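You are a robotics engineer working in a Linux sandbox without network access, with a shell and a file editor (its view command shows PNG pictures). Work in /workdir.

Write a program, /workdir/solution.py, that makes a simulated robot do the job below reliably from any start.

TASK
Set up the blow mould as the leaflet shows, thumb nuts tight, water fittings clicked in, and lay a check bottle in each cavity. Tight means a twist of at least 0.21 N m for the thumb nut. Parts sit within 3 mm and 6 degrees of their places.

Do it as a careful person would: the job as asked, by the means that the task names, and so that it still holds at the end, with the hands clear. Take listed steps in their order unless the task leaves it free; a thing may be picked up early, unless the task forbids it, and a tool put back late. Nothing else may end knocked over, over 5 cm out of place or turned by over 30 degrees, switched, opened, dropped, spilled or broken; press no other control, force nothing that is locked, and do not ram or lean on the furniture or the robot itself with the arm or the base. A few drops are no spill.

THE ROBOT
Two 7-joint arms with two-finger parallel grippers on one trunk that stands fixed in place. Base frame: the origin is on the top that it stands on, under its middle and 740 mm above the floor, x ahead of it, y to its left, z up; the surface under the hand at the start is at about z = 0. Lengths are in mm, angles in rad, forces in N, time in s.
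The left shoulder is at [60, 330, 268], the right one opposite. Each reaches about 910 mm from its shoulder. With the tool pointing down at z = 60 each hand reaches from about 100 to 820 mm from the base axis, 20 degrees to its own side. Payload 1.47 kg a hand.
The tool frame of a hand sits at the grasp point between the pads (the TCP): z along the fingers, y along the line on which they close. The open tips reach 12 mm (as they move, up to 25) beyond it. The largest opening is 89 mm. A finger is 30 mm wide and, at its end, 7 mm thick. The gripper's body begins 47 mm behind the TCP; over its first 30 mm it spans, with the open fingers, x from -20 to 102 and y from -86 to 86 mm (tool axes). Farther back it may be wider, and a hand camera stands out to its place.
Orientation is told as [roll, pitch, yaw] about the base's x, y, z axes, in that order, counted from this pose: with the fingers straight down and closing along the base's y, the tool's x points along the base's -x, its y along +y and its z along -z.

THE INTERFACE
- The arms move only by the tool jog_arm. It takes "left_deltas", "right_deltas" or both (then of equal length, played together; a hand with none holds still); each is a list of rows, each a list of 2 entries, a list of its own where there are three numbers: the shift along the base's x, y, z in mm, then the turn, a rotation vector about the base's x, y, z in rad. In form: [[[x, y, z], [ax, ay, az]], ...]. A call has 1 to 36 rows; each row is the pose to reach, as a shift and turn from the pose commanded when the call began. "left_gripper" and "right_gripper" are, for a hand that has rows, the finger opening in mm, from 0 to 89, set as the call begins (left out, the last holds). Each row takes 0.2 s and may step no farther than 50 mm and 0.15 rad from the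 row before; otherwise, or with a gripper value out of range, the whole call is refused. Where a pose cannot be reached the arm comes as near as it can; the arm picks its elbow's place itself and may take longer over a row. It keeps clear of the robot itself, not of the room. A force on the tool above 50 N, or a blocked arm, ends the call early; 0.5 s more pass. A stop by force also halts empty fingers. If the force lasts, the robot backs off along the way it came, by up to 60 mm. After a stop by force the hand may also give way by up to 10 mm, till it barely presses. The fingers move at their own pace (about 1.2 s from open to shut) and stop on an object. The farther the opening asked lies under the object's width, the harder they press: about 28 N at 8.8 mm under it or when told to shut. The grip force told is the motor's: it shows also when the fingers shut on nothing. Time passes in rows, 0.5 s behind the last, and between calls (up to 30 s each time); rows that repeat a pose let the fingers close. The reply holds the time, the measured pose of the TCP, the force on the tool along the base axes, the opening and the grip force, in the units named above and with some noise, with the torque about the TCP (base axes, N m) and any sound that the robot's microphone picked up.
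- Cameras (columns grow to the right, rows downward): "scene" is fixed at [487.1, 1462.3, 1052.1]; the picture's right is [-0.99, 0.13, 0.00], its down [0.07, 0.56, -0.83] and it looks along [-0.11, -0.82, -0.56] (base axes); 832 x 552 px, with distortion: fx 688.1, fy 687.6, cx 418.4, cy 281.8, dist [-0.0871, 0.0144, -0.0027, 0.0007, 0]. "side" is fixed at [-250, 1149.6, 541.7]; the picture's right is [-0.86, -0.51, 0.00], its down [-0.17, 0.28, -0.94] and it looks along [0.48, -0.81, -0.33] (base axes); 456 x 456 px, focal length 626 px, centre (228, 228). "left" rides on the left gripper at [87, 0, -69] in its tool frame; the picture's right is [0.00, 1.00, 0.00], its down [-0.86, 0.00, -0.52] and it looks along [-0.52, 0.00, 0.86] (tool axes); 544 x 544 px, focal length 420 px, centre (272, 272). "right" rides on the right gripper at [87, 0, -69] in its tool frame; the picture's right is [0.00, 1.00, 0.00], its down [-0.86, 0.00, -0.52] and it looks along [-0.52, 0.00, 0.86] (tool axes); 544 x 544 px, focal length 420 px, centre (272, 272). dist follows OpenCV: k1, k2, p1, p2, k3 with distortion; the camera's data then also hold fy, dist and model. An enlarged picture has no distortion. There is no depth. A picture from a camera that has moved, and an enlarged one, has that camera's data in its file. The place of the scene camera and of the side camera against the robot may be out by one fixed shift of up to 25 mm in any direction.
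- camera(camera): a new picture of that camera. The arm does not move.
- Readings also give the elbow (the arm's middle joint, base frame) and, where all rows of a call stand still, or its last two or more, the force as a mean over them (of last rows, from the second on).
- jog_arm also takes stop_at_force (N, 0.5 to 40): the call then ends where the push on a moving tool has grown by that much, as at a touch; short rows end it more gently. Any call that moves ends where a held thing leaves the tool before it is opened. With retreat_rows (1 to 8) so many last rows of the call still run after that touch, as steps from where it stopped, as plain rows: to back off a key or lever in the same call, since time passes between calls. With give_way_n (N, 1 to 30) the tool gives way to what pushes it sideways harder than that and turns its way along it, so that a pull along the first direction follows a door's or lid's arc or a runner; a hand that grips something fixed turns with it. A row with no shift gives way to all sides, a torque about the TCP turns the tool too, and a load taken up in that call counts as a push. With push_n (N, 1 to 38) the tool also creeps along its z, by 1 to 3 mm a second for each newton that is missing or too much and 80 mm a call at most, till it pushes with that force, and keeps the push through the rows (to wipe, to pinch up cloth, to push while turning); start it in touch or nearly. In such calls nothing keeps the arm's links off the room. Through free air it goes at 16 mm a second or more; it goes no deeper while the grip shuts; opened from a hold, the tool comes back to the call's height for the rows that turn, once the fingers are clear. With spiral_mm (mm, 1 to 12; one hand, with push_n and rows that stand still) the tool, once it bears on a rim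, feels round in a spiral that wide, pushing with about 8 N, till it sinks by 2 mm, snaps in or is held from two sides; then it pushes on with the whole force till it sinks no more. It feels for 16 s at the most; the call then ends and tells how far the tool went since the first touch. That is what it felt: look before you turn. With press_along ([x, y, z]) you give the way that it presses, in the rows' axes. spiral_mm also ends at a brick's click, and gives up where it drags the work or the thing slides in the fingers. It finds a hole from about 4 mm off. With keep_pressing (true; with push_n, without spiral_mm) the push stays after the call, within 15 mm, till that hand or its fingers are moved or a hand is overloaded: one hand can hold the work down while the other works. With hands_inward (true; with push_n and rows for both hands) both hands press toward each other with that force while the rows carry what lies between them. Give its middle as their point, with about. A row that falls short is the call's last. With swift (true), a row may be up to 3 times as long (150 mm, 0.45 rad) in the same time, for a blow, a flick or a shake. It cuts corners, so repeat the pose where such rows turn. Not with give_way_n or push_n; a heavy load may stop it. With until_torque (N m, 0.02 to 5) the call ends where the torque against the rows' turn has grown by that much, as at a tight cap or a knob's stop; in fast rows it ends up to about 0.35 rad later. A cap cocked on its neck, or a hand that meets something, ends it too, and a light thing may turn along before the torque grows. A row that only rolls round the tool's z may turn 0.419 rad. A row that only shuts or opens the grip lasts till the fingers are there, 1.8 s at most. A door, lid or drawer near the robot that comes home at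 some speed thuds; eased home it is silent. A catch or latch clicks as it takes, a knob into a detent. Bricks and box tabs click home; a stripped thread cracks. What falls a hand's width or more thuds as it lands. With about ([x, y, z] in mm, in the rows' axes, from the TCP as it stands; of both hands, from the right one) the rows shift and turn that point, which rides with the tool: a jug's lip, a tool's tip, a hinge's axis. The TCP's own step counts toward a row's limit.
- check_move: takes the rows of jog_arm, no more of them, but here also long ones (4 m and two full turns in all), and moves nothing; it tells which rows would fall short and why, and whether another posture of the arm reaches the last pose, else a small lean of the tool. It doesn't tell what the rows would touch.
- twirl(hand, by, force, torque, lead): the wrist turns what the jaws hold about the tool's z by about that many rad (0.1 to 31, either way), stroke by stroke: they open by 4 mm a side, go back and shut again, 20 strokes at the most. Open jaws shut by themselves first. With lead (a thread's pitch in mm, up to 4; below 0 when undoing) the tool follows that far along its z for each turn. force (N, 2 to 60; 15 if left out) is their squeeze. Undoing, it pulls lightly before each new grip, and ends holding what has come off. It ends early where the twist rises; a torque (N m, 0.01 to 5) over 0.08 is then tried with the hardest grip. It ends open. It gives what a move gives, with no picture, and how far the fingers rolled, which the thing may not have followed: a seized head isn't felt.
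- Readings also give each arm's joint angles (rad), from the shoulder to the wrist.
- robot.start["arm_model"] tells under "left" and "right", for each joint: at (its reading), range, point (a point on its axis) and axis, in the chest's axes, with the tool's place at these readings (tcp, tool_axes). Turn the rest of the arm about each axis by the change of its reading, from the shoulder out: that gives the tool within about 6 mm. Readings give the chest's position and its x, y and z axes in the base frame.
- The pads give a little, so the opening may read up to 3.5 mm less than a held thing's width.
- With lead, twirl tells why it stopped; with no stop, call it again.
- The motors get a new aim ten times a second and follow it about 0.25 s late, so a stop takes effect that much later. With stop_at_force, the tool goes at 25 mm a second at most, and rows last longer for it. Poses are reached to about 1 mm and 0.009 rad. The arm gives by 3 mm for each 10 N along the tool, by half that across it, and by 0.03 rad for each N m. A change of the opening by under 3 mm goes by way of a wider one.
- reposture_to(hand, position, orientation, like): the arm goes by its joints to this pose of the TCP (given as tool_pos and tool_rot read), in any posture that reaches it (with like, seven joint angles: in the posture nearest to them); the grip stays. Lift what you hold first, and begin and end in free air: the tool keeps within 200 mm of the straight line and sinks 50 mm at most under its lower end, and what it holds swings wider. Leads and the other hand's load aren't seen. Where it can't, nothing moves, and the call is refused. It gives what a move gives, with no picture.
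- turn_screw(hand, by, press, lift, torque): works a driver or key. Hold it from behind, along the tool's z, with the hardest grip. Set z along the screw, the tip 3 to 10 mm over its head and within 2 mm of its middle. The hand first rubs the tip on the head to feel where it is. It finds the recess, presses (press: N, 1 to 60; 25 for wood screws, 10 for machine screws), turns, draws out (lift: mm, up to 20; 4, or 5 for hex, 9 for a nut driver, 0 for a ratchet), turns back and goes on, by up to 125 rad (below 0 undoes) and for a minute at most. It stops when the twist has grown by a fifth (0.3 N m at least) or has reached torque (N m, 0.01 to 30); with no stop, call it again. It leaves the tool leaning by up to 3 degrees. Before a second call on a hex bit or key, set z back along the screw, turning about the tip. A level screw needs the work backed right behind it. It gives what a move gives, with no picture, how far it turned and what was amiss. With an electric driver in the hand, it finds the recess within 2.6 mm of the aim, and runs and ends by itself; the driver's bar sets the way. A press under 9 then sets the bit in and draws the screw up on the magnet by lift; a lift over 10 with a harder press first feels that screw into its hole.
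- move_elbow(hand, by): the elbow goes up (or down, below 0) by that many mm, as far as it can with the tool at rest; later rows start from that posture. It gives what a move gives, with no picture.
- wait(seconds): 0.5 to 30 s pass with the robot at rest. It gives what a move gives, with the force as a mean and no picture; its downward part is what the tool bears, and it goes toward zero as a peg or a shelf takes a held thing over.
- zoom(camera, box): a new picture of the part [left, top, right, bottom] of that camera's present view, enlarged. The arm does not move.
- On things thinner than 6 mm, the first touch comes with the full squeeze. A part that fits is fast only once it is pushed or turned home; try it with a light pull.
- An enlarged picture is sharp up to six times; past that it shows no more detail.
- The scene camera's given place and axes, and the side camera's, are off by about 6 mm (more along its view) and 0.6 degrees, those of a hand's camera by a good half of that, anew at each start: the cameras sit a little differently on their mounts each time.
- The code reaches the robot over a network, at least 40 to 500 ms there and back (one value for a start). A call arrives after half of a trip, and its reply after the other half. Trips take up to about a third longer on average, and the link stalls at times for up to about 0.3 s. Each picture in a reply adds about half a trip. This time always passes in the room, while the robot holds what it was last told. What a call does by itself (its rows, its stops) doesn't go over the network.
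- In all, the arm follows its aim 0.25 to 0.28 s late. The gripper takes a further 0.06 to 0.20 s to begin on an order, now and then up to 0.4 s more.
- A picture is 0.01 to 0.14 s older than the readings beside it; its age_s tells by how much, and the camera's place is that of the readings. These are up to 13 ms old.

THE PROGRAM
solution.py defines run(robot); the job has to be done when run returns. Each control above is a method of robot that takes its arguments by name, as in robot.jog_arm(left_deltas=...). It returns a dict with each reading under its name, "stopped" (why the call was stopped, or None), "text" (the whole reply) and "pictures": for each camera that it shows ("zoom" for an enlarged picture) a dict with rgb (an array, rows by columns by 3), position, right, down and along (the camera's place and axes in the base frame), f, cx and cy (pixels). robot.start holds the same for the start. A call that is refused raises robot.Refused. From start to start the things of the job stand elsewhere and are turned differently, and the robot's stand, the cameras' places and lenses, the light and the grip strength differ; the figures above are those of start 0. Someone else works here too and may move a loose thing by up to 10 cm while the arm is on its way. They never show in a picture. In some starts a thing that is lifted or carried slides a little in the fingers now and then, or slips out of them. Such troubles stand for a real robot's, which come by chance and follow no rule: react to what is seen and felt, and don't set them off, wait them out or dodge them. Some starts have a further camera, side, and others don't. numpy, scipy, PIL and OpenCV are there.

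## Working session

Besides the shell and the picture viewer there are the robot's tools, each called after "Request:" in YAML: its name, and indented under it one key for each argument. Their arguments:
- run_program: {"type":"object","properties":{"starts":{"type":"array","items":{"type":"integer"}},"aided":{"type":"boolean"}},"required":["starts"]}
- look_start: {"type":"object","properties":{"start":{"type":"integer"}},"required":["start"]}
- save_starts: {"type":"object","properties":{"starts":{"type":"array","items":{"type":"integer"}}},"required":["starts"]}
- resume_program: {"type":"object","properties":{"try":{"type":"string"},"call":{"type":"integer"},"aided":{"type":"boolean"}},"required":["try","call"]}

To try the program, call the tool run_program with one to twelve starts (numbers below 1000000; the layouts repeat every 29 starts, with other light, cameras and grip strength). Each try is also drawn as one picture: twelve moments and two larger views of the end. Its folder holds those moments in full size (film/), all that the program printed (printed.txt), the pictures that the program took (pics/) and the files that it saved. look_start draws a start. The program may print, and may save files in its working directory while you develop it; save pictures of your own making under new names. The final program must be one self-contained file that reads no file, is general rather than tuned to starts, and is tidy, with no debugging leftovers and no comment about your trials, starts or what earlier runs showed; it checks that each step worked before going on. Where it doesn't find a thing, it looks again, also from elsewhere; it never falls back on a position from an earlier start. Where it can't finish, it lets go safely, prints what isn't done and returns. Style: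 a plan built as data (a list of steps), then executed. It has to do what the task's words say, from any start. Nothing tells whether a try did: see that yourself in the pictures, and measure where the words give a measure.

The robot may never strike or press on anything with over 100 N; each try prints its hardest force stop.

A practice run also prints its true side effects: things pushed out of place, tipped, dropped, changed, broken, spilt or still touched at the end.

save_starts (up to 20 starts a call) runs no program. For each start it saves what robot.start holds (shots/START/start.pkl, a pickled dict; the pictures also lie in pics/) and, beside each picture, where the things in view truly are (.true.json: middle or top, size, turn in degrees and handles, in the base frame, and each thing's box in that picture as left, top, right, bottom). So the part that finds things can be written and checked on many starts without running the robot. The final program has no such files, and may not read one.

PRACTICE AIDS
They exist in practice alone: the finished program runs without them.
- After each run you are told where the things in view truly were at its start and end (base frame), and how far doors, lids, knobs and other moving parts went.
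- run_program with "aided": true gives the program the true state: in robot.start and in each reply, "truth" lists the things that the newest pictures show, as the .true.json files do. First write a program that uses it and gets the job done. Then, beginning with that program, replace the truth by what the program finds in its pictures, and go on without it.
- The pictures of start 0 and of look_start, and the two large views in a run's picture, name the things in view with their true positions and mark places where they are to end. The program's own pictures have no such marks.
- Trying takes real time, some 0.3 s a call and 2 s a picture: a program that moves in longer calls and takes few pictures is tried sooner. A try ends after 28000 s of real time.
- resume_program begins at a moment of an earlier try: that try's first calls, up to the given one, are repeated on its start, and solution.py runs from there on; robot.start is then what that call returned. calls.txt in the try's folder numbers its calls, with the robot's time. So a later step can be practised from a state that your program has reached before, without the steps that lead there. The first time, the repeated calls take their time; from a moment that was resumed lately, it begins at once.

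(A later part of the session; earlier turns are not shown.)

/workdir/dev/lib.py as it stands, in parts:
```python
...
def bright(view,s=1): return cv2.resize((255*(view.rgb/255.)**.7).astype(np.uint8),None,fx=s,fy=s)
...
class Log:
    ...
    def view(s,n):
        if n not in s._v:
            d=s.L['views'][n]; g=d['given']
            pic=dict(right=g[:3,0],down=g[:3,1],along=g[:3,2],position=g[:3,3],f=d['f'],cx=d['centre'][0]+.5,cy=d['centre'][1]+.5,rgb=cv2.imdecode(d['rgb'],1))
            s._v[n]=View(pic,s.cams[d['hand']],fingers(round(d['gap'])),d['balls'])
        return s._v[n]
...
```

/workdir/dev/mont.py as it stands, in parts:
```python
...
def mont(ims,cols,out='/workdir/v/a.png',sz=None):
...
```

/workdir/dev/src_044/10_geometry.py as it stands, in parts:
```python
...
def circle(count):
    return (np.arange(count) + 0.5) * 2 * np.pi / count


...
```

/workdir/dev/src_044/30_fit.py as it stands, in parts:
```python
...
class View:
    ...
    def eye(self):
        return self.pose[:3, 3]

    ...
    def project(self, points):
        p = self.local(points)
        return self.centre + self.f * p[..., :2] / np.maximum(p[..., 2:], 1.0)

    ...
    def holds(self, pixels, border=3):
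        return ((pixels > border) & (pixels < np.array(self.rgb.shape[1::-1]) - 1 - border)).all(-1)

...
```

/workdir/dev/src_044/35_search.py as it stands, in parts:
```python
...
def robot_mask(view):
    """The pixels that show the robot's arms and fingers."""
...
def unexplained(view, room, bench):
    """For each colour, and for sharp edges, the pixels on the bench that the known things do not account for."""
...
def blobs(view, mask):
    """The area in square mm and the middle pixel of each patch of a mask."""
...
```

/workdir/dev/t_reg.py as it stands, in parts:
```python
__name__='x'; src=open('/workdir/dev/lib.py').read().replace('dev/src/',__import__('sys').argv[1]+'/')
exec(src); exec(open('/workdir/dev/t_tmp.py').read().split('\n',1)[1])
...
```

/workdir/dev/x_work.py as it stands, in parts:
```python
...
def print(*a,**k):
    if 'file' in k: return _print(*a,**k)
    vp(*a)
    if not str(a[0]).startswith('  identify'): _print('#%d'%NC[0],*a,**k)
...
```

Request:
run_program:
  starts: [105,117,122,124,126,132,137,138,123,131]

```text
start 105: the program ran to its end; ended at 1320 s after 518 calls; force stops 0; side effects: none; picture: runs/044_start105/film.png
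truly, at the start (base frame, mm): base insert middle [287.0, 480.0, 19.0], turned -24.0 degrees; base insert middle [402.0, 469.0, 19.0], turned 80.0 degrees; body insert middle [73.0, 467.0, 19.0], turned 74.0 degrees; body insert middle [167.0, 645.0, 19.0], turned 16.0 degrees; neck insert middle [394.0, 695.0, 19.0], turned 174.0 degrees; neck insert middle [415.0, 595.0, 19.0], turned 13.0 degrees; clamp bar middle [450.0, 313.0, 16.0], turned -90.0 degrees; guide pin middle [386.0, 72.0, 9.0], turned -166.0 degrees; guide bush middle [532.0, -49.0, 18.0], turned 58.0 degrees; check bottle middle [372.0, -22.0, 42.0], turned -89.0 degrees; clamp bar middle [514.0, 313.0, 16.0], turned -90.0 degrees; guide pin middle [413.0, -234.0, 28.0], turned -29.0 degrees; guide bush middle [367.0, -246.0, 18.0], turned -57.0 degrees; check bottle middle [374.0, -102.0, 42.0], turned -89.0 degrees; thumb nut middle [218.0, -224.0, 7.0], turned 50.0 degrees; blue water fitting middle [478.0, 135.0, 18.0], turned -149.0 degrees
truly, at the end (base frame, mm): base insert middle [287.0, 480.0, 19.0], turned -24.0 degrees; base insert middle [402.0, 469.0, 19.0], turned 80.0 degrees; body insert middle [73.0, 467.0, 19.0], turned 74.0 degrees; body insert middle [167.0, 645.0, 19.0], turned 16.0 degrees; neck insert middle [394.0, 695.0, 19.0], turned 174.0 degrees; neck insert middle [415.0, 595.0, 19.0], turned 13.0 degrees; clamp bar middle [450.0, 313.0, 16.0], turned -90.0 degrees; guide pin middle [386.0, 72.0, 9.0], turned -166.0 degrees; guide bush middle [532.0, -49.0, 18.0], turned 58.0 degrees; check bottle middle [372.0, -22.0, 42.0], turned -89.0 degrees; clamp bar middle [514.0, 313.0, 16.0], turned -90.0 degrees; guide pin middle [413.0, -233.0, 28.0], turned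 -28.0 degrees; guide bush middle [367.0, -246.0, 18.0], turned -57.0 degrees; check bottle middle [374.0, -102.0, 42.0], turned -89.0 degrees; thumb nut middle [218.0, -224.0, 7.0], turned 50.0 degrees; blue water fitting middle [478.0, 135.0, 18.0], turned -149.0 degrees
    9.] ('left', 'c6.6', array([ 205., -291.,   51.]), array([-42.,   6.,   0.]), 'tilt 46') 1s
#138  POKE red water fitting [ 175. -346.    9.] ('right', 'c1.6', array([ 222., -352.,   61.]), array([-46.,   6.,   0.]), 'tilt 29') 1s
#178 PUSHED TO [ 137. -328.    9.] r 76.62823194741848
#190  SHOVE red water fitting [ 137. -328.    9.] None 5s
#190  POKE red water fitting [ 137. -328.    9.] None 5s
#190  POKE red water fitting [ 137. -328.    9.] ('right', 'c2.7', array([ 181., -352.,   51.]), array([ -0., 160.,   0.]), 'tilt 46') 3s
#508 Traceback (most recent call last):
  File "solution.py", line 2468, in run
    try: _run(Spy(robot))
         ~~~~^^^^^^^^^^^^
  File "solution.py", line 2500, in _run
    try: w.carry_out(step); print('DONE')
         ~~~~~~~~~~~^^^^^^
  File "solution.py", line 2449, in co
    vp('== STEP',step.name,'call',NC[0],'real %.0f'%(time.time()-T0)); snap(s); _co(s,step)
                                                                                ~~~^^^^^^^^
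  File "solution.py", line 1961, in carry_out
    thing = self.part_for(step)
  File "solution.py", line 2002, in part_for
    raise Trouble(f"no {step.kind.name} is to be found")
<run_path>.Trouble: no red water fitting is to be found

                                                                                                                                                                                                                                                                                                                                                                                                                                                                                                                                                                                                                                                                                                                                                                                                                                                                                                                                                                                                                                                                                                                                                                                                                                                
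fitted 0 calls 508 views 183 real 1588 cpu 281 mem 338

start 117: the program ran to its end; ended at 1743 s after 674 calls; force stops 0; side effects: none; picture: runs/044_start117/film.png
truly, at the start (base frame, mm): base insert middle [452.0, 396.0, 19.0], turned 45.0 degrees; base insert middle [380.0, 302.0, 19.0], turned 118.0 degrees; body insert middle [160.0, 204.0, 19.0], turned -33.0 degrees; body insert middle [183.0, 464.0, 19.0], turned -95.0 degrees; neck insert middle [364.0, 394.0, 19.0], turned -142.0 degrees; neck insert middle [235.0, 299.0, 19.0], turned -119.0 degrees; clamp bar middle [451.0, 127.0, 16.0], turned -86.0 degrees; guide bush middle [88.0, -185.0, 18.0], turned -99.0 degrees; check bottle middle [383.0, -221.0, 42.0], turned -90.0 degrees; clamp bar middle [515.0, 131.0, 16.0], turned -86.0 degrees; guide pin middle [130.0, -36.0, 28.0], turned 72.0 degrees; guide bush middle [178.0, -453.0, 18.0], turned -144.0 degrees; check bottle middle [383.0, -301.0, 42.0], turned -90.0 degrees; thumb nut middle [483.0, -26.0, 7.0], turned -124.0 degrees; blue water fitting middle [469.0, -332.0, 18.0], turned 60.0 degrees; thumb nut middle [226.0, -282.0, 25.0], turned -21.0 degrees
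truly, at the end (base frame, mm): base insert middle [256.0, -18.0, 43.0], turned -90.0 degrees; base insert middle [256.0, 118.0, 43.0], turned -90.0 degrees; body insert middle [301.0, 118.0, 43.0], turned -90.0 degrees; body insert middle [301.0, -18.0, 43.0], turned -90.0 degrees; neck insert middle [350.0, -18.0, 43.0], turned -90.0 degrees; neck insert middle [350.0, 118.0, 43.0], turned -90.0 degrees; clamp bar middle [373.0, 50.0, 44.0], turned -90.0 degrees; guide pin middle [277.0, -78.0, 55.0], turned 34.0 degrees; guide bush middle [277.0, 178.0, 45.0], turned -129.0 degrees; check bottle middle [310.0, 118.0, 61.0], turned -90.0 degrees; clamp bar middle [237.0, 50.0, 44.0], turned -90.0 degrees; guide pin middle [333.0, 178.0, 55.0], turned 57.0 degrees; guide bush middle [333.0, -78.0, 45.0], turned 168.0 degrees; check bottle middle [309.0, -18.0, 62.0], turned -90.0 degrees; thumb nut middle [373.0, 50.0, 55.0], turned -175.0 degrees; blue water fitting middle [225.0, 178.0, 47.0], turned 59.0 degrees
                                                                                                                                                                                                                                                                                                                                                                                                                                                                                                                                                                                                                                                                                                                                                                                                                                                                                                                                                                                                                                                                                                                                                                                                                                                
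fitted 18 calls 674 views 151 real 2074 cpu 162 mem 284

start 122: the program ran to its end; ended at 1597 s after 653 calls; force stops 0; side effects: none; picture: runs/044_start122/film.png
truly, at the start (base frame, mm): base insert middle [154.0, 21.0, 19.0], turned -120.0 degrees; base insert middle [449.0, 178.0, 19.0], turned -86.0 degrees; body insert middle [206.0, 221.0, 19.0], turned -120.0 degrees; body insert middle [619.0, 277.0, 19.0], turned 23.0 degrees; neck insert middle [323.0, 244.0, 19.0], turned -45.0 degrees; neck insert middle [58.0, 215.0, 19.0], turned 46.0 degrees; clamp bar middle [453.0, 10.0, 16.0], turned -90.0 degrees; guide pin middle [417.0, -199.0, 28.0], turned 103.0 degrees; guide bush middle [96.0, -190.0, 18.0], turned -34.0 degrees; check bottle middle [383.0, -321.0, 42.0], turned -90.0 degrees; clamp bar middle [517.0, 10.0, 16.0], turned -90.0 degrees; guide pin middle [527.0, -122.0, 28.0], turned 80.0 degrees; guide bush middle [404.0, -491.0, 18.0], turned 78.0 degrees; check bottle middle [383.0, -401.0, 42.0], turned -90.0 degrees; thumb nut middle [301.0, -382.0, 25.0], turned -166.0 degrees; blue water fitting middle [519.0, -266.0, 18.0], turned 126.0 degrees
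truly, at the end (base frame, mm): base insert middle [256.0, 18.0, 43.0], turned -90.0 degrees; base insert middle [256.0, -118.0, 43.0], turned -90.0 degrees; body insert middle [300.0, 18.0, 43.0], turned 90.0 degrees; body insert middle [300.0, -118.0, 43.0], turned -90.0 degrees; neck insert middle [350.0, 18.0, 43.0], turned -90.0 degrees; neck insert middle [350.0, -118.0, 43.0], turned -90.0 degrees; clamp bar middle [373.0, -50.0, 44.0], turned 90.0 degrees; guide pin middle [277.0, -178.0, 55.0], turned 118.0 degrees; guide bush middle [277.0, 78.0, 45.0], turned -20.0 degrees; check bottle middle [309.0, 18.0, 62.0], turned -90.0 degrees; clamp bar middle [237.0, -50.0, 44.0], turned -90.0 degrees; guide pin middle [333.0, 78.0, 55.0], turned 95.0 degrees; guide bush middle [333.0, -178.0, 45.0], turned -88.0 degrees; check bottle middle [309.0, -118.0, 62.0], turned -90.0 degrees; thumb nut middle [237.0, -50.0, 55.0], turned -34.0 degrees; blue water fitting middle [225.0, 78.0, 47.0], turned -99.0 degrees
#301 clamp bar on the far stud: the clamp bar slipped out of the fingers.
                                                                                                                                                                                                                                                                                                                                                                                                                                                                                                                                                                                                                                                                                                                                                                                                                                                                                                                                                                                                                                                                                                                                                                                                                                                
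fitted 18 calls 653 views 163 real 1948 cpu 178 mem 297

start 124: the program ran to its end; ended at 1629 s after 723 calls; force stops 0; side effects: none; picture: runs/044_start124/film.png
truly, at the start (base frame, mm): base insert middle [297.0, 228.0, 19.0], turned 90.0 degrees; base insert middle [52.0, -92.0, 19.0], turned -128.0 degrees; body insert middle [130.0, 62.0, 19.0], turned -130.0 degrees; body insert middle [265.0, 119.0, 19.0], turned 90.0 degrees; neck insert middle [491.0, 37.0, 19.0], turned 113.0 degrees; neck insert middle [399.0, 9.0, 19.0], turned 151.0 degrees; clamp bar middle [448.0, -201.0, 16.0], turned -90.0 degrees; guide pin middle [293.0, -716.0, 28.0], turned -154.0 degrees; guide bush middle [392.0, -660.0, 18.0], turned -158.0 degrees; check bottle middle [309.0, -510.0, 42.0], turned -88.0 degrees; clamp bar middle [512.0, -200.0, 16.0], turned -90.0 degrees; guide pin middle [399.0, -430.0, 28.0], turned 28.0 degrees; guide bush middle [465.0, -418.0, 18.0], turned -134.0 degrees; check bottle middle [312.0, -590.0, 42.0], turned -88.0 degrees; thumb nut middle [175.0, -295.0, 7.0], turned -36.0 degrees; blue water fitting middle [193.0, -357.0, 18.0], turned -170.0 degrees
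truly, at the end (base frame, mm): base insert middle [256.0, -318.0, 43.0], turned -90.0 degrees; base insert middle [256.0, -182.0, 43.0], turned -90.0 degrees; body insert middle [301.0, -182.0, 43.0], turned 90.0 degrees; body insert middle [301.0, -318.0, 43.0], turned 90.0 degrees; neck insert middle [350.0, -318.0, 43.0], turned -90.0 degrees; neck insert middle [350.0, -182.0, 43.0], turned -90.0 degrees; clamp bar middle [372.0, -249.0, 44.0], turned -90.0 degrees; guide pin middle [277.0, -378.0, 55.0], turned -89.0 degrees; guide bush middle [333.0, -378.0, 45.0], turned -92.0 degrees; check bottle middle [309.0, -182.0, 62.0], turned -90.0 degrees; clamp bar middle [237.0, -250.0, 44.0], turned -90.0 degrees; guide pin middle [333.0, -122.0, 55.0], turned 163.0 degrees; guide bush middle [277.0, -122.0, 45.0], turned 166.0 degrees; check bottle middle [310.0, -318.0, 62.0], turned -90.0 degrees; thumb nut middle [237.0, -250.0, 55.0], turned 43.0 degrees; blue water fitting middle [224.0, -121.0, 48.0], turned -35.0 degrees
#445 blue water fitting on the blue side: the hand met something on its way to the blue water fitting.
                                                                                                                                                                                                                                                                                                                                                                                                                                                                                                                                                                                                                                                                                                                                                                                                                                                                                                                                                                                                                                                                                                                                                                                                                                                
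fitted 18 calls 723 views 159 real 2070 cpu 198 mem 288

start 126: the program ran to its end; ended at 1555 s after 645 calls; force stops 0; side effects: none; picture: runs/044_start126/film.png
truly, at the start (base frame, mm): base insert middle [516.0, 437.0, 19.0], turned -179.0 degrees; base insert middle [263.0, 451.0, 19.0], turned 51.0 degrees; body insert middle [209.0, 314.0, 19.0], turned -166.0 degrees; body insert middle [104.0, 106.0, 19.0], turned -97.0 degrees; neck insert middle [434.0, 371.0, 19.0], turned 121.0 degrees; neck insert middle [420.0, 267.0, 19.0], turned -7.0 degrees; clamp bar middle [456.0, 117.0, 16.0], turned -89.0 degrees; guide pin middle [313.0, -423.0, 28.0], turned 58.0 degrees; guide bush middle [151.0, -250.0, 18.0], turned -162.0 degrees; check bottle middle [383.0, -221.0, 42.0], turned -90.0 degrees; clamp bar middle [520.0, 118.0, 16.0], turned -89.0 degrees; guide pin middle [171.0, 34.0, 28.0], turned -12.0 degrees; guide bush middle [418.0, -132.0, 18.0], turned 40.0 degrees; check bottle middle [383.0, -301.0, 42.0], turned -90.0 degrees; thumb nut middle [321.0, -356.0, 25.0], turned 92.0 degrees; blue water fitting middle [197.0, -400.0, 18.0], turned -77.0 degrees
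truly, at the end (base frame, mm): base insert middle [256.0, -18.0, 43.0], turned -90.0 degrees; base insert middle [256.0, 118.0, 43.0], turned -90.0 degrees; body insert middle [300.0, -18.0, 43.0], turned 90.0 degrees; body insert middle [300.0, 118.0, 43.0], turned -90.0 degrees; neck insert middle [350.0, -18.0, 43.0], turned -90.0 degrees; neck insert middle [350.0, 118.0, 43.0], turned -90.0 degrees; clamp bar middle [373.0, 49.0, 44.0], turned -90.0 degrees; guide pin middle [277.0, -78.0, 55.0], turned -92.0 degrees; guide bush middle [333.0, -78.0, 45.0], turned -177.0 degrees; check bottle middle [309.0, 118.0, 62.0], turned -90.0 degrees; clamp bar middle [238.0, 50.0, 44.0], turned -90.0 degrees; guide pin middle [333.0, 178.0, 55.0], turned 33.0 degrees; guide bush middle [277.0, 178.0, 45.0], turned 86.0 degrees; check bottle middle [309.0, -18.0, 62.0], turned -90.0 degrees; thumb nut middle [237.0, 50.0, 55.0], turned 86.0 degrees; blue water fitting middle [225.0, 178.0, 47.0], turned 163.0 degrees
                                                                                                                                                                                                                                                                                                                                                                                                                                                                                                                                                                                                                                                                                                                                                                                                                                                                                                                                                                                                                                                                                                                                                                                                                                                
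fitted 18 calls 645 views 156 real 1980 cpu 180 mem 291

start 132: the program ran to its end; ended at 2237 s after 836 calls; force stops 0; side effects: none; picture: runs/044_start132/film.png
truly, at the start (base frame, mm): base insert middle [491.0, 388.0, 19.0], turned 6.0 degrees; base insert middle [128.0, 466.0, 19.0], turned 154.0 degrees; body insert middle [370.0, 389.0, 19.0], turned 38.0 degrees; body insert middle [310.0, 533.0, 19.0], turned -87.0 degrees; neck insert middle [448.0, 522.0, 19.0], turned 13.0 degrees; neck insert middle [165.0, 352.0, 19.0], turned 150.0 degrees; clamp bar middle [456.0, 198.0, 16.0], turned -92.0 degrees; guide pin middle [150.0, 238.0, 28.0], turned 122.0 degrees; guide bush middle [86.0, -175.0, 18.0], turned -166.0 degrees; check bottle middle [383.0, -121.0, 42.0], turned -90.0 degrees; clamp bar middle [520.0, 195.0, 16.0], turned -92.0 degrees; guide pin middle [37.0, -170.0, 28.0], turned 29.0 degrees; guide bush middle [259.0, -327.0, 18.0], turned -36.0 degrees; check bottle middle [383.0, -201.0, 42.0], turned -90.0 degrees; thumb nut middle [466.0, -168.0, 7.0], turned 46.0 degrees; blue water fitting middle [153.0, 40.0, 18.0], turned 159.0 degrees
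truly, at the end (base frame, mm): base insert middle [256.0, 218.0, 43.0], turned -90.0 degrees; base insert middle [256.0, 82.0, 43.0], turned -90.0 degrees; body insert middle [300.0, 218.0, 43.0], turned 90.0 degrees; body insert middle [300.0, 82.0, 43.0], turned 90.0 degrees; neck insert middle [349.0, 82.0, 43.0], turned -90.0 degrees; neck insert middle [348.0, 218.0, 43.0], turned -89.0 degrees; clamp bar middle [372.0, 149.0, 44.0], turned -90.0 degrees; guide pin middle [333.0, 278.0, 55.0], turned -133.0 degrees; guide bush middle [277.0, 278.0, 45.0], turned -169.0 degrees; check bottle middle [309.0, 218.0, 62.0], turned -90.0 degrees; clamp bar middle [237.0, 150.0, 44.0], turned -90.0 degrees; guide pin middle [277.0, 22.0, 55.0], turned -30.0 degrees; guide bush middle [333.0, 22.0, 45.0], turned 56.0 degrees; check bottle middle [310.0, 82.0, 62.0], turned -89.0 degrees; thumb nut middle [373.0, 150.0, 55.0], turned 124.0 degrees; blue water fitting middle [225.0, 278.0, 47.0], turned 128.0 degrees
#137 base insert on the blue side: the base insert slipped out of the fingers.
#218 neck insert on the blue side: the neck insert does not go in.
#256 neck insert on the blue side: the neck insert does not go in.
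#279 neck insert on the blue side: the neck insert does not sit in the fingers as it should.
#443 clamp bar on the near stud: the clamp bar slipped out of the fingers.
                                                                                                                                                                                                                                                                                                                                                                                                                                                                                                                                                                                                                                                                                                                                                                                                                                                                                                                                                                                                                                                                                                                                                                                                                                                
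fitted 18 calls 831 views 192 real 2755 cpu 320 mem 310

start 137: the program ran to its end; ended at 1660 s after 714 calls; force stops 0; side effects: none; picture: runs/044_start137/film.png
truly, at the start (base frame, mm): base insert middle [520.0, 424.0, 19.0], turned 150.0 degrees; base insert middle [301.0, 291.0, 19.0], turned -160.0 degrees; body insert middle [91.0, 86.0, 19.0], turned -98.0 degrees; neck insert middle [407.0, 315.0, 19.0], turned 119.0 degrees; neck insert middle [265.0, 464.0, 19.0], turned -118.0 degrees; clamp bar middle [453.0, 110.0, 16.0], turned -90.0 degrees; guide pin middle [61.0, -188.0, 28.0], turned 79.0 degrees; guide bush middle [427.0, -409.0, 18.0], turned 13.0 degrees; check bottle middle [383.0, -221.0, 42.0], turned -90.0 degrees; clamp bar middle [517.0, 110.0, 16.0], turned -90.0 degrees; guide pin middle [232.0, -432.0, 28.0], turned -111.0 degrees; guide bush middle [414.0, -108.0, 18.0], turned -107.0 degrees; check bottle middle [383.0, -301.0, 42.0], turned -90.0 degrees; thumb nut middle [457.0, -154.0, 7.0], turned 101.0 degrees; blue water fitting middle [414.0, -46.0, 18.0], turned -73.0 degrees; thumb nut middle [179.0, -339.0, 12.0], turned 168.0 degrees
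truly, at the end (base frame, mm): base insert middle [256.0, -18.0, 43.0], turned -90.0 degrees; base insert middle [256.0, 118.0, 43.0], turned -90.0 degrees; body insert middle [301.0, -18.0, 43.0], turned -90.0 degrees; body insert middle [300.0, 118.0, 43.0], turned 90.0 degrees; neck insert middle [350.0, 118.0, 43.0], turned -90.0 degrees; neck insert middle [350.0, -18.0, 43.0], turned -90.0 degrees; clamp bar middle [374.0, 51.0, 44.0], turned -90.0 degrees; guide pin middle [333.0, 178.0, 55.0], turned -86.0 degrees; guide bush middle [333.0, -78.0, 45.0], turned -167.0 degrees; check bottle middle [310.0, 118.0, 62.0], turned -90.0 degrees; clamp bar middle [237.0, 49.0, 44.0], turned -91.0 degrees; guide pin middle [277.0, -78.0, 55.0], turned 24.0 degrees; guide bush middle [277.0, 178.0, 45.0], turned -32.0 degrees; check bottle middle [309.0, -18.0, 62.0], turned -90.0 degrees; thumb nut middle [373.0, 50.0, 55.0], turned 103.0 degrees; blue water fitting middle [225.0, 178.0, 47.0], turned 31.0 degrees
                                                                                                                                                                                                                                                                                                                                                                                                                                                                                                                                                                                                                                                                                                                                                                                                                                                                                                                                                                                                                                                                                                                                                                                                                                                
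fitted 18 calls 714 views 169 real 2090 cpu 192 mem 301

start 138: the program ran to its end; ended at 1562 s after 669 calls; force stops 0; side effects: none; picture: runs/044_start138/film.png
truly, at the start (base frame, mm): base insert middle [424.0, 348.0, 19.0], turned 87.0 degrees; base insert middle [270.0, 337.0, 19.0], turned 99.0 degrees; body insert middle [200.0, 423.0, 19.0], turned -132.0 degrees; body insert middle [509.0, 467.0, 19.0], turned -72.0 degrees; neck insert middle [300.0, 420.0, 19.0], turned 174.0 degrees; neck insert middle [529.0, 353.0, 19.0], turned -95.0 degrees; clamp bar middle [453.0, 110.0, 16.0], turned -90.0 degrees; guide pin middle [118.0, -225.0, 28.0], turned 171.0 degrees; guide bush middle [353.0, -414.0, 18.0], turned -170.0 degrees; check bottle middle [383.0, -221.0, 42.0], turned -90.0 degrees; clamp bar middle [517.0, 110.0, 16.0], turned -90.0 degrees; guide pin middle [522.0, -95.0, 28.0], turned -127.0 degrees; guide bush middle [176.0, -430.0, 18.0], turned -13.0 degrees; check bottle middle [383.0, -301.0, 42.0], turned -90.0 degrees; thumb nut middle [218.0, -397.0, 7.0], turned 75.0 degrees; blue water fitting middle [418.0, -97.0, 18.0], turned -57.0 degrees
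truly, at the end (base frame, mm): base insert middle [256.0, -18.0, 43.0], turned -90.0 degrees; base insert middle [256.0, 118.0, 43.0], turned -90.0 degrees; body insert middle [300.0, 118.0, 43.0], turned 90.0 degrees; body insert middle [301.0, -18.0, 43.0], turned 90.0 degrees; neck insert middle [350.0, -18.0, 43.0], turned -90.0 degrees; neck insert middle [350.0, 118.0, 43.0], turned -90.0 degrees; clamp bar middle [373.0, 50.0, 44.0], turned -90.0 degrees; guide pin middle [277.0, -78.0, 55.0], turned -25.0 degrees; guide bush middle [277.0, 178.0, 45.0], turned 180.0 degrees; check bottle middle [310.0, 118.0, 62.0], turned -90.0 degrees; clamp bar middle [237.0, 49.0, 44.0], turned -90.0 degrees; guide pin middle [333.0, 178.0, 55.0], turned -113.0 degrees; guide bush middle [333.0, -78.0, 45.0], turned 62.0 degrees; check bottle middle [309.0, -18.0, 62.0], turned -90.0 degrees; thumb nut middle [237.0, 50.0, 55.0], turned 161.0 degrees; blue water fitting middle [224.0, 179.0, 48.0], turned 78.0 degrees
#388 thumb nut on the near stud: the thumb nut slipped out of the fingers.
                                                                                                                                                                                                                                                                                                                                                                                                                                                                                                                                                                                                                                                                                                                                                                                                                                                                                                                                                                                                                                                                                                                                                                                                                                                
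fitted 18 calls 669 views 160 real 2040 cpu 199 mem 288

start 123: the program ran to its end; ended at 1971 s after 739 calls; force stops 0; side effects: none; picture: runs/044_start123/film.png
truly, at the start (base frame, mm): base insert middle [130.0, -40.0, 19.0], turned -136.0 degrees; base insert middle [514.0, 267.0, 19.0], turned 30.0 degrees; body insert middle [53.0, 146.0, 19.0], turned -171.0 degrees; body insert middle [474.0, 176.0, 19.0], turned -52.0 degrees; neck insert middle [381.0, 96.0, 19.0], turned -148.0 degrees; neck insert middle [242.0, 180.0, 19.0], turned 179.0 degrees; clamp bar middle [450.0, -79.0, 16.0], turned -94.0 degrees; guide pin middle [456.0, -290.0, 28.0], turned 124.0 degrees; guide bush middle [504.0, -280.0, 18.0], turned -37.0 degrees; check bottle middle [383.0, -421.0, 42.0], turned -90.0 degrees; clamp bar middle [514.0, -84.0, 16.0], turned -94.0 degrees; guide pin middle [4.0, -411.0, 28.0], turned 167.0 degrees; guide bush middle [494.0, -380.0, 18.0], turned 161.0 degrees; check bottle middle [383.0, -501.0, 42.0], turned -90.0 degrees; thumb nut middle [249.0, -612.0, 7.0], turned 147.0 degrees; blue water fitting middle [246.0, -338.0, 14.0], turned 9.0 degrees
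truly, at the end (base frame, mm): base insert middle [256.0, -82.0, 43.0], turned -90.0 degrees; base insert middle [256.0, -218.0, 43.0], turned -90.0 degrees; body insert middle [300.0, -218.0, 43.0], turned -90.0 degrees; body insert middle [301.0, -82.0, 43.0], turned -90.0 degrees; neck insert middle [350.0, -82.0, 43.0], turned -90.0 degrees; neck insert middle [350.0, -218.0, 43.0], turned -90.0 degrees; clamp bar middle [374.0, -150.0, 44.0], turned -90.0 degrees; guide pin middle [333.0, -22.0, 55.0], turned -163.0 degrees; guide bush middle [277.0, -22.0, 45.0], turned 67.0 degrees; check bottle middle [309.0, -81.0, 62.0], turned -90.0 degrees; clamp bar middle [237.0, -150.0, 44.0], turned 90.0 degrees; guide pin middle [277.0, -278.0, 55.0], turned 2.0 degrees; guide bush middle [333.0, -278.0, 45.0], turned 160.0 degrees; check bottle middle [310.0, -218.0, 62.0], turned -90.0 degrees; thumb nut middle [237.0, -150.0, 55.0], turned -154.0 degrees; blue water fitting middle [225.0, -22.0, 47.0], turned 69.0 degrees
#214 neck insert on the red side: the neck insert slipped out of the fingers.
#272 body insert on the blue side: the body insert was not gripped squarely.
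#409 thumb nut on the far stud: the thumb nut was not gripped squarely.
                                                                                                                                                                                                                                                                                                                                                                                                                                                                                                                                                                                                                                                                                                                                                                                                                                                                                                                                                                                                                                                                                                                                                                                                                                                
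fitted 18 calls 734 views 177 real 2331 cpu 217 mem 304

start 131: the program ran to its end; ended at 1697 s after 711 calls; force stops 0; side effects: none; picture: runs/044_start131/film.png
truly, at the start (base frame, mm): base insert middle [325.0, 415.0, 19.0], turned 40.0 degrees; base insert middle [173.0, 84.0, 19.0], turned -171.0 degrees; body insert middle [392.0, 208.0, 19.0], turned -98.0 degrees; body insert middle [289.0, 301.0, 19.0], turned -133.0 degrees; neck insert middle [72.0, 130.0, 19.0], turned 123.0 degrees; neck insert middle [518.0, 287.0, 19.0], turned 178.0 degrees; clamp bar middle [453.0, 52.0, 16.0], turned -89.0 degrees; guide pin middle [595.0, -259.0, 28.0], turned -41.0 degrees; guide bush middle [90.0, -168.0, 18.0], turned 94.0 degrees; check bottle middle [379.0, -270.0, 42.0], turned -90.0 degrees; clamp bar middle [517.0, 53.0, 16.0], turned -89.0 degrees; guide pin middle [534.0, -232.0, 28.0], turned 113.0 degrees; guide bush middle [466.0, -114.0, 18.0], turned 143.0 degrees; check bottle middle [379.0, -350.0, 42.0], turned -90.0 degrees; thumb nut middle [369.0, -462.0, 7.0], turned -38.0 degrees; thumb nut middle [177.0, -46.0, 7.0], turned 151.0 degrees
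truly, at the end (base frame, mm): base insert middle [256.0, 68.0, 43.0], turned -90.0 degrees; base insert middle [256.0, -68.0, 43.0], turned -90.0 degrees; body insert middle [301.0, 68.0, 43.0], turned -90.0 degrees; body insert middle [301.0, -68.0, 43.0], turned 90.0 degrees; neck insert middle [350.0, -68.0, 43.0], turned -90.0 degrees; neck insert middle [349.0, 68.0, 43.0], turned -90.0 degrees; clamp bar middle [372.0, 0.0, 44.0], turned -90.0 degrees; guide pin middle [277.0, -128.0, 55.0], turned 94.0 degrees; guide bush middle [333.0, -128.0, 45.0], turned -87.0 degrees; check bottle middle [309.0, 69.0, 62.0], turned -89.0 degrees; clamp bar middle [238.0, 1.0, 44.0], turned -90.0 degrees; guide pin middle [333.0, 128.0, 55.0], turned 113.0 degrees; guide bush middle [277.0, 128.0, 45.0], turned 158.0 degrees; check bottle middle [310.0, -68.0, 62.0], turned -90.0 degrees; thumb nut middle [237.0, 0.0, 55.0], turned 25.0 degrees; blue water fitting middle [225.0, 128.0, 47.0], turned 161.0 degrees
#447 blue water fitting on the blue side: the arm finds no clear way.
                                                                                                                                                                                                                                                                                                                                                                                                                                                                                                                                                                                                                                                                                                                                                                                                                                                                                                                                                                                                                                                                                                                                                                                                                                                
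fitted 18 calls 710 views 162 real 2082 cpu 186 mem 291
```

```bash
cd /workdir; awk '/== STEP/{f=1} f' runs/044_start105/verbose.txt | grep -v "repos" | cut -c1-170 | sed -n '14,75p'; for s in 117 122 124 126 132 137 138 123 131; do echo $s snap=$(grep -c -i "snap" runs/044_start$s/verbose.txt) tq=$(grep -c "torque asked for" runs/044_start$s/verbose.txt); done
```

```text
   #199 jog_a r [0. 0. 0.] 1 {'right_gripper': 0.0} -> [ 414.4 -234.2   62.8] E [ 0.9 -0.3  0.7] F [-0.3  0.  -0.3] gap 14.0 right_mean force: [0.09, -0.17, 0.16]
   #200 jog_a r [ 0.  -0.  75.1] 16 {'stop_at_force': 15} -> [ 414.4 -233.9  137.9] E [ 0.9 -0.   0.7] F [-0.6  0.2 -0.1] gap 14.0 
   #201 jog_a r [0. 0. 0.] 1 {'right_gripper': 0.0} -> [ 414.4 -233.9  137.5] E [ 0.9 -0.   0.3] F [-0.1  0.  -0.2] gap 14.0 right_mean force: [-0.08, 0.15, -0.64]
   #204 jog_a r [-35.2  -0.  -61. ] 15 {'stop_at_force': 4.0} -> [ 189.1 -351.8   64.2] E [-0.1  0.  -0.8] F [-0.1  0.3 -0.3] gap 14.0 
   #205 jog_a r [ 0.  -0.   0.5] 1  -> [ 189.  -351.6   64.5] E [-0.2  0.2 -1. ] F [-0.4  0.7 -0.3] gap 14.0 
   #206 jog_a r [ -8.   -0.  -13.9] 7 {'stop_at_force': 4.0} -> [ 181.8 -351.4   51.4] E [ 0.6  0.4 -0.3] F [ 0.   0.7 -0.8] gap 14.0 
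   #207 jog_a r [ -0.  160.   -0.5] 36 {'stop_at_force': 9} -> [ 182.3 -191.2   51.2] E [1.2 0.6 0. ] F [ 0.2  0.3 -0.9] gap 13.6 
   #208 jog_a r [-0. -4.  0.] 1  -> [ 181.5 -195.1   50.8] E [ 0.4  0.7 -0.4] F [-0.2  1.  -0.6] gap 13.6 
   #209 jog_a r [ 0.   0.  71.7] 15 {'stop_at_force': 15} -> [ 180.6 -195.9  122.1] E [-0.5 -0.1 -0.8] F [-0.4  0.3 -0.4] gap 13.6 
   #212 jog_a r [ -0.   0. -66.] 14 {'stop_at_force': 2.5} -> [ 413.5 -234.3   72.7] E [ 0.1 -0.4  0.9] F [-0.1 -1.  -1.2] gap 13.6 
   #213 jog_a r [-0.1  0.2 -0.5] 1  -> [ 413.8 -233.3   72.2] E [0.5 0.4 0.9] F [-0.3  0.8 -0.4] gap 13.6 
   #214 jog_a r [  0.   0. -10.] 4 {'stop_at_force': 2.5} -> [ 413.3 -233.5   62.6] E [-0.   0.2  1.3] F [ 0.   0.  -0.2] gap 13.6 stopped in row 4 (right hand): touch
   #215 jog_a r [0. 0. 0.] 1 {'right_gripper': 28.0} -> [ 413.3 -233.5   62.6] E [-0.   0.2 -0. ] F [ 0.5  0.  -0.2] gap 28.0 right_mean force: [0.02, 0.01, 0.25]
   #216 jog_a r [ 0.  -0.  37.2] 8 {'stop_at_force': 15} -> [ 413.2 -234.1   99.3] E [-0.1 -0.4 -0.5] F [ 0.  -0.4 -0.8] gap 28.0 
   #218 jog_a r [0. 0. 0.] 1 {'right_gripper': 89.0} -> [ 434.2 -157.   221.4] E [0.3 0.1 0.1] F [ 0.9  0.2 -0.2] gap 88.4 right_mean force: [0.05, 0.03, -0.01]
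  identify#24 ['pin'] [ 413. -233.   17.] -> guide pin [ 413.3 -232.9   27.6] tilt 0 merit 0.77 0.3s
  identify#25 ['red'] [ 138. -167.    9.] -> None 1.3s
  identify#26 ['red'] [ 138. -167.    9.] -> None 2.5s
  identify#27 ['red'] [225. 114.  56.] -> None 1.7s
  identify#28 ['red'] [225. 114.  56.] -> None 2.2s
  identify#29 ['red'] [224. 114.  56.] -> None 1.4s
  identify#30 ['red'] [224. 114.  56.] -> None 2.5s
  identify#31 ['red'] [239. 118.  56.] -> None 2.7s
  identify#32 ['red'] [239. 118.  56.] -> None 2.3s
  identify#33 ['red'] [228. 127.  56.] -> None 3.2s
  identify#34 ['red'] [228. 127.  56.] -> None 2.6s
  identify#35 ['red'] [228. 382.  56.] -> None 1.9s
  identify#36 ['red'] [228. 382.  56.] -> None 2.6s
  identify#37 ['red'] [286. 407.  23.] -> None 1.9s
  identify#38 ['red'] [286. 407.  23.] -> None 2.9s
  identify#39 ['red'] [287.  96.  23.] -> None 2.4s
  identify#40 ['red'] [287.  96.  23.] -> None 2.9s
  identify#41 ['red'] [246.  96.  23.] -> None 1.4s
  identify#42 ['red'] [246.  96.  23.] -> None 2.6s
  identify#43 ['red'] [222. 125.  56.] -> None 1.4s
  identify#44 ['red'] [222. 125.  56.] -> None 2.1s
  identify#45 ['red'] [244. 117.  56.] -> None 2.3s
  identify#46 ['red'] [244. 117.  56.] -> None 2.9s
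  identify#47 ['red'] [416. 253.  15.] -> None 2.1s
  identify#48 ['red'] [416. 253.  15.] -> None 3.0s
  identify#49 ['red'] [222. 125.  56.] -> None 1.7s
  identify#50 ['red'] [222. 125.  56.] -> None 2.1s
  identify#51 ['red'] [222. 384.  56.] -> None 3.1s
  identify#52 ['red'] [222. 384.  56.] -> None 3.1s
  identify#53 ['red'] [417. 316.  15.] -> None 2.9s
  identify#54 ['red'] [417. 316.  15.] -> None 2.5s
  identify#55 ['red'] [470. 310.  15.] -> None 1.3s
  identify#56 ['red'] [470. 310.  15.] -> None 2.2s
  identify#57 ['red'] [228. 108.  56.] -> None 1.4s
  identify#58 ['red'] [228. 108.  56.] -> None 2.9s
  identify#59 ['red'] [228. 127.  56.] -> None 1.8s
  identify#60 ['red'] [228. 127.  56.] -> None 1.9s
  identify#61 ['red'] [228. 383.  56.] -> None 1.7s
  identify#62 ['red'] [228. 383.  56.] -> None 2.4s
  identify#63 ['red'] [293. 408.  23.] -> None 2.3s
  identify#64 ['red'] [293. 408.  23.] -> None 3.7s
  identify#65 ['red'] [288.  96.  23.] -> None 4.2s
  identify#66 ['red'] [288.  96.  23.] -> None 9.0s
  identify#67 ['red'] [244. 408.  23.] -> None 2.6s
  identify#68 ['red'] [244. 408.  23.] -> None 3.1s
  identify#69 ['red'] [222. 125.  56.] -> None 1.9s
  identify#70 ['red'] [222. 125.  56.] -> None 2.0s
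117 snap=2 tq=2
122 snap=2 tq=2
124 snap=2 tq=2
126 snap=2 tq=2
132 snap=2 tq=2
137 snap=2 tq=2
138 snap=2 tq=2
123 snap=2 tq=2
131 snap=2 tq=2
```

View /workdir/runs/044_start105/film.png

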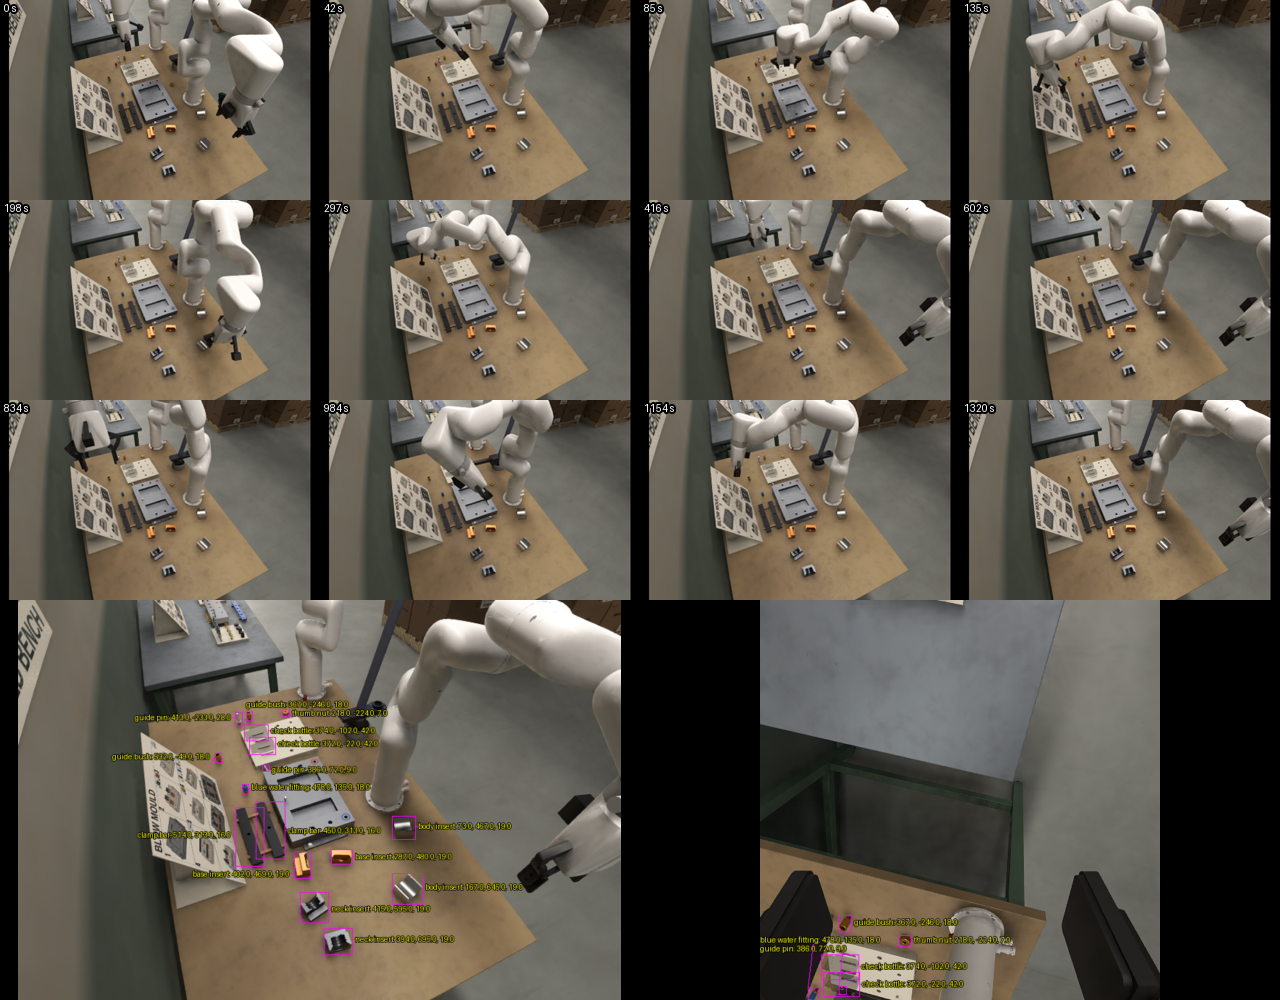

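```bash
cd /workdir; sed -n 1,46p dev/src/35_search.py; sed -n 75,175p dev/src/35_search.py; cat > /tmp/a.py <<'E'
exec(open('/workdir/dev/lib.py').read())
L=Log('044_start105'); I=L.L['ident']; print(I[23]['views'],I[23]['got'],[I[k]['views'] for k in range(24,36)])
room=L.room(I[27]['room']); p=np.array([[125,-300,9.]]); ims=[]
for n in range(I[26]['views'][-1]+1,len(L.L['views'])):
    v=L.view(n); u=v.project(p)
    if L.L['views'][n]['f']<430 and v.holds(u)[0] and len(ims)<8:
        m=unexplained(v,room,L.L['bench']); im=bright(v); im[robot_mask(v)>0]=im[robot_mask(v)>0]*.6+(0,0,90); im[m['red']>0]=(0,255,0); cv2.circle(im,tuple(u[0].astype(int).tolist()),40,(255,255,0)); cv2.putText(im,str(n),(5,20),0,.7,(255,255,0),2); ims.append(im)
        print(n,v.eye.round(),[(round(a),np.round(px)) for a,px in blobs(v,m['red']) if a>10])
mont(ims,4,sz=420)
E
python3 /tmp/a.py
```

```text
# ---------------------------------------------------------------- searching pictures

SIGHTS = sphere(200)
BEARINGS = 8
DOUBTFUL, LIKELY, CERTAIN = 0.42, 0.56, 0.68     # merits of a fit


def bench_tint(views):
    """The chroma of the bench, which is the warmest of the large surfaces."""
    chroma = np.vstack([view.chroma[::4, ::4].reshape(-1, 2) for view in views])
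    warmth = chroma[:, 0] - chroma[:, 1]
    low, high = np.percentile(warmth, (80, 93))
    guess = np.median(chroma[(warmth >= low) & (warmth <= high)], axis=0)
    return np.median(chroma[norm(chroma - guess, axis=1) < 0.07], axis=0)


def robot_mask(view):
    """The pixels that show the robot's arms and fingers."""
    mask = view.silhouette(view.screens, 3).astype(np.uint8)
    for centre, radius in view.balls:
        rim = centre + (radius + 18) * SIGHTS
        rim = rim[view.local(rim)[:, 2] > 20]
        if len(rim):
            cv2.fillConvexPoly(mask, cv2.convexHull(view.project(rim).round().astype(np.int32)), 1)
    return mask > 0


class Overview:
    """Several pictures of the bench, read as maps."""
    PITCH = 3.0

    def __init__(self, views):
        self.views = views
        self.xs, self.ys = np.arange(-150, 850, self.PITCH), np.arange(-1050, 1050, self.PITCH)
        self.clear = [~robot_mask(view) for view in views]

    def share(self, colour, height):
        """How much each spot at that height looks of that colour, from -1 to 1; 0 where it is not seen."""
        spots = grid(self.xs, self.ys, [height]).reshape(len(self.xs), -1, 3)
        votes, seen = 0, 0
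        for view, clear in zip(self.views, self.clear):
            layers = np.dstack([clear * (2.0 * view.colours[colour] - 1), clear]).astype(np.float32)
            layers = cv2.remap(layers, view.project(spots).astype(np.float32), None, cv2.INTER_LINEAR)
            votes, seen = votes + layers[..., 0], seen + layers[..., 1]
        return votes / np.maximum(seen, 1)

    """For each colour, and for sharp edges, the pixels on the bench that the known things do not account for."""
    plain = room.all_of(MOULD, TRAY, BAR, BAR_REST)
    known_edges, scale = np.zeros(view.rgb.shape[:2], np.uint8), view.scale(view.eye * (1, 1, 0))
    for thing in plain:
        for pixel in view.project(apply(thing.pose, view.visible_edges(thing.shape, thing.pose)[:, :3])):
            cv2.circle(known_edges, pixel.round().astype(int).tolist(), 1, 1, -1)
    to_edge = cv2.distanceTransform(1 - known_edges, cv2.DIST_L2, 3) / scale
    ground = view.on_level(np.indices(known_edges.shape)[::-1].transpose(1, 2, 0), 0)[..., :2]
    free = ((ground > bench[0] + 6) & (ground < bench[1] - 6)).all(-1) & ~robot_mask(view)
    free &= ~view.silhouette(room.besides(*plain, *room.all_of(NECK, BODY)), 4)
    beside_inserts = ~view.silhouette(room.all_of(NECK, BODY), 4)
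    tones = view.tones(1)[0]
    slope = np.hypot(*(norm(cv2.Sobel(tones, -1, *way), axis=-1) for way in ((1, 0), (0, 1)))) / 8
    masks = {colour: view.colours[colour] & (to_edge > 2) for colour in ("blue", "red", "orange", "brass")}
    masks["grey"] = view.colours["grey"] & ~view.silhouette(plain, 3) & beside_inserts
    masks["sharp"] = (slope > 20) & (to_edge > 3) & beside_inserts
    return {cue: mask & free for cue, mask in masks.items()}


def blobs(view, mask):
    """The area in square mm and the middle pixel of each patch of a mask."""
    scale = view.scale(view.eye * (1, 1, 0))
    joined = cv2.morphologyEx(mask.astype(np.uint8), cv2.MORPH_CLOSE, np.ones((1 + 2 * round(2 * scale),) * 2))
    joined = cv2.morphologyEx(joined, cv2.MORPH_OPEN, np.ones((3, 3)))
    _, _, stats, middles = cv2.connectedComponentsWithStats(joined)
    return [(area / scale ** 2, middle) for area, middle in zip(stats[1:, cv2.CC_STAT_AREA], middles[1:])]


@functools.cache
def template(shape, sight):
    """Some of the edge points, about the shape's middle, that are seen from one direction."""
    edges = shape.outline(shape.middle + 330 * SIGHTS[sight])
    return edges[np.linspace(0, len(edges) - 1, 130).astype(int)] - (*shape.middle, 0, 0, 0)


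def clues(view, colour, centre, pitch, half):
    """Maps around a point, pitch mm to a pixel: edges for each bearing, then the colour."""
    step = view.scale(centre) * pitch
    warp = np.column_stack([np.eye(2) * step, view.project(centre) - half * step])

    def patch(image):
        return cv2.warpAffine(image, warp, (2 * half + 1,) * 2, flags=cv2.INTER_LINEAR | cv2.WARP_INVERSE_MAP,
                              borderMode=cv2.BORDER_REPLICATE)

    tones = patch(view.tones(0.4 * step)[0])
    across, down = cv2.Sobel(tones, -1, 1, 0, ksize=1), cv2.Sobel(tones, -1, 0, 1, ksize=1)
    energy = (across ** 2 + down ** 2).sum(-1)
    maps = []
    for t in np.arange(BEARINGS) * np.pi / BEARINGS:
        along = ((np.cos(t) * across + np.sin(t) * down) ** 2).sum(-1)
        response = (along / (energy + 1)) ** 4 * energy / (energy + 14 ** 2)
        maps.append(0.5 * response + 0.5 * cv2.dilate(response, np.ones((3, 3))))
    maps.append(patch(cv2.blur(view.colours[colour].astype(np.float32), (1 + int(step),) * 2)))
    return np.array(maps, np.float32)


def guesses(kind, turns, spots, views, count):
    """The poses, with the kind's middle at one of the spots, whose edges and colour suit the views best."""
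    shape, centre = kind.shape, spots.mean(0)
    pitch = match_pitch(shape)
    totals = []
    for view in views:
        step = view.scale(centre) * pitch
        offsets = np.round((view.project(spots) - view.project(centre)) / step).astype(int)
        span, rim = abs(offsets).max(), int(1.3 * shape.radius / pitch) + 1
        windows = sliding_window_view(clues(view, kind.colour, centre, pitch, span + rim), (2 * span + 1,) * 2, (1, 2))
        flatten = (view.project(centre + np.eye(3)) - view.project(centre)) / step
        sights = (turns.transpose(0, 2, 1) @ unit(view.eye - centre) @ SIGHTS.T).argmax(1)
        totals.append((windows, (offsets[:, 1] + span) * (2 * span + 1) + offsets[:, 0] + span, flatten, sights, rim))
    found = []
    for i, spin in enumerate(turns):
        score = 0
        for windows, where, flatten, sights, rim in totals:
            edges, to_map = template(shape, sights[i]), spin.T @ flatten
            pixels, ways = edges[:, :3] @ to_map, edges[:, 3:] @ to_map
            bearing = np.round(np.arctan2(ways[:, 0], -ways[:, 1]) * BEARINGS / np.pi).astype(int) % BEARINGS
            pixels = np.round(np.vstack([pixels, 0.75 * pixels[::4]])).astype(int).clip(-rim, rim) + rim
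            layer = np.append(bearing, np.full(len(pixels) - len(bearing), BEARINGS))
            score = score + windows[layer, pixels[:, 1], pixels[:, 0]].mean(0).ravel()[where]
        found.append((score.max(), frame(spots[score.argmax()] - spin @ shape.middle, spin)))
    poses = []
    for _, pose in sorted(found, key=lambda item: -item[0]):
        if all(np.greater(mismatch(kind, pose, other), (4 * pitch, 0.4)).any() for other in poses):
            poses.append(pose)
        if len(poses) == count:
            break
    return poses


def match_pitch(shape):
    return max(1.0, shape.radius / 18)


def mismatch(kind, a, b):
    """The distance and the angle between two poses of a kind, leaving out turns that do not show."""
    distance = norm(apply(a, kind.shape.middle) - apply(b, kind.shape.middle))
    if kind.is_round:
        return distance, angle(a[:3, 2], b[:3, 2])
    return distance, min(norm(rotvec((inv(a) @ b @ like)[:3, :3])) for like in kind.likes)


[58, 59, 60] ('red water fitting', array([[   0.78,   -0.41,    0.48,  128.14],
       [  -0.44,    0.19,    0.88, -343.76],
       [  -0.45,   -0.89,   -0.03,    9.66],
       [   0.  ,    0.  ,    0.  ,    1.  ]])) [[62, 63], [64, 65], [64, 65, 66], [69, 70], [69, 70, 71], [72, 73], [72, 73, 74], [80, 81], [80, 81, 82], [83, 84], [83, 84, 85], [86, 87]]
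67 [ 197. -232.  450.] []
68 [197. -94. 450.] [(313, array([491., 302.]))]
78 [314.   3. 499.] [(25, array([382., 180.])), (30, array([371., 190.])), (25, array([392., 190.])), (34, array([382., 201.]))]
79 [ 306. -246.  500.] []
102 [ 168. -245.  399.] []
132 [314.   3. 499.] [(30, array([381., 180.])), (34, array([371., 190.])), (21, array([381., 201.]))]
133 [ 307. -246.  500.] []
156 [ 168. -245.  398.] []
```

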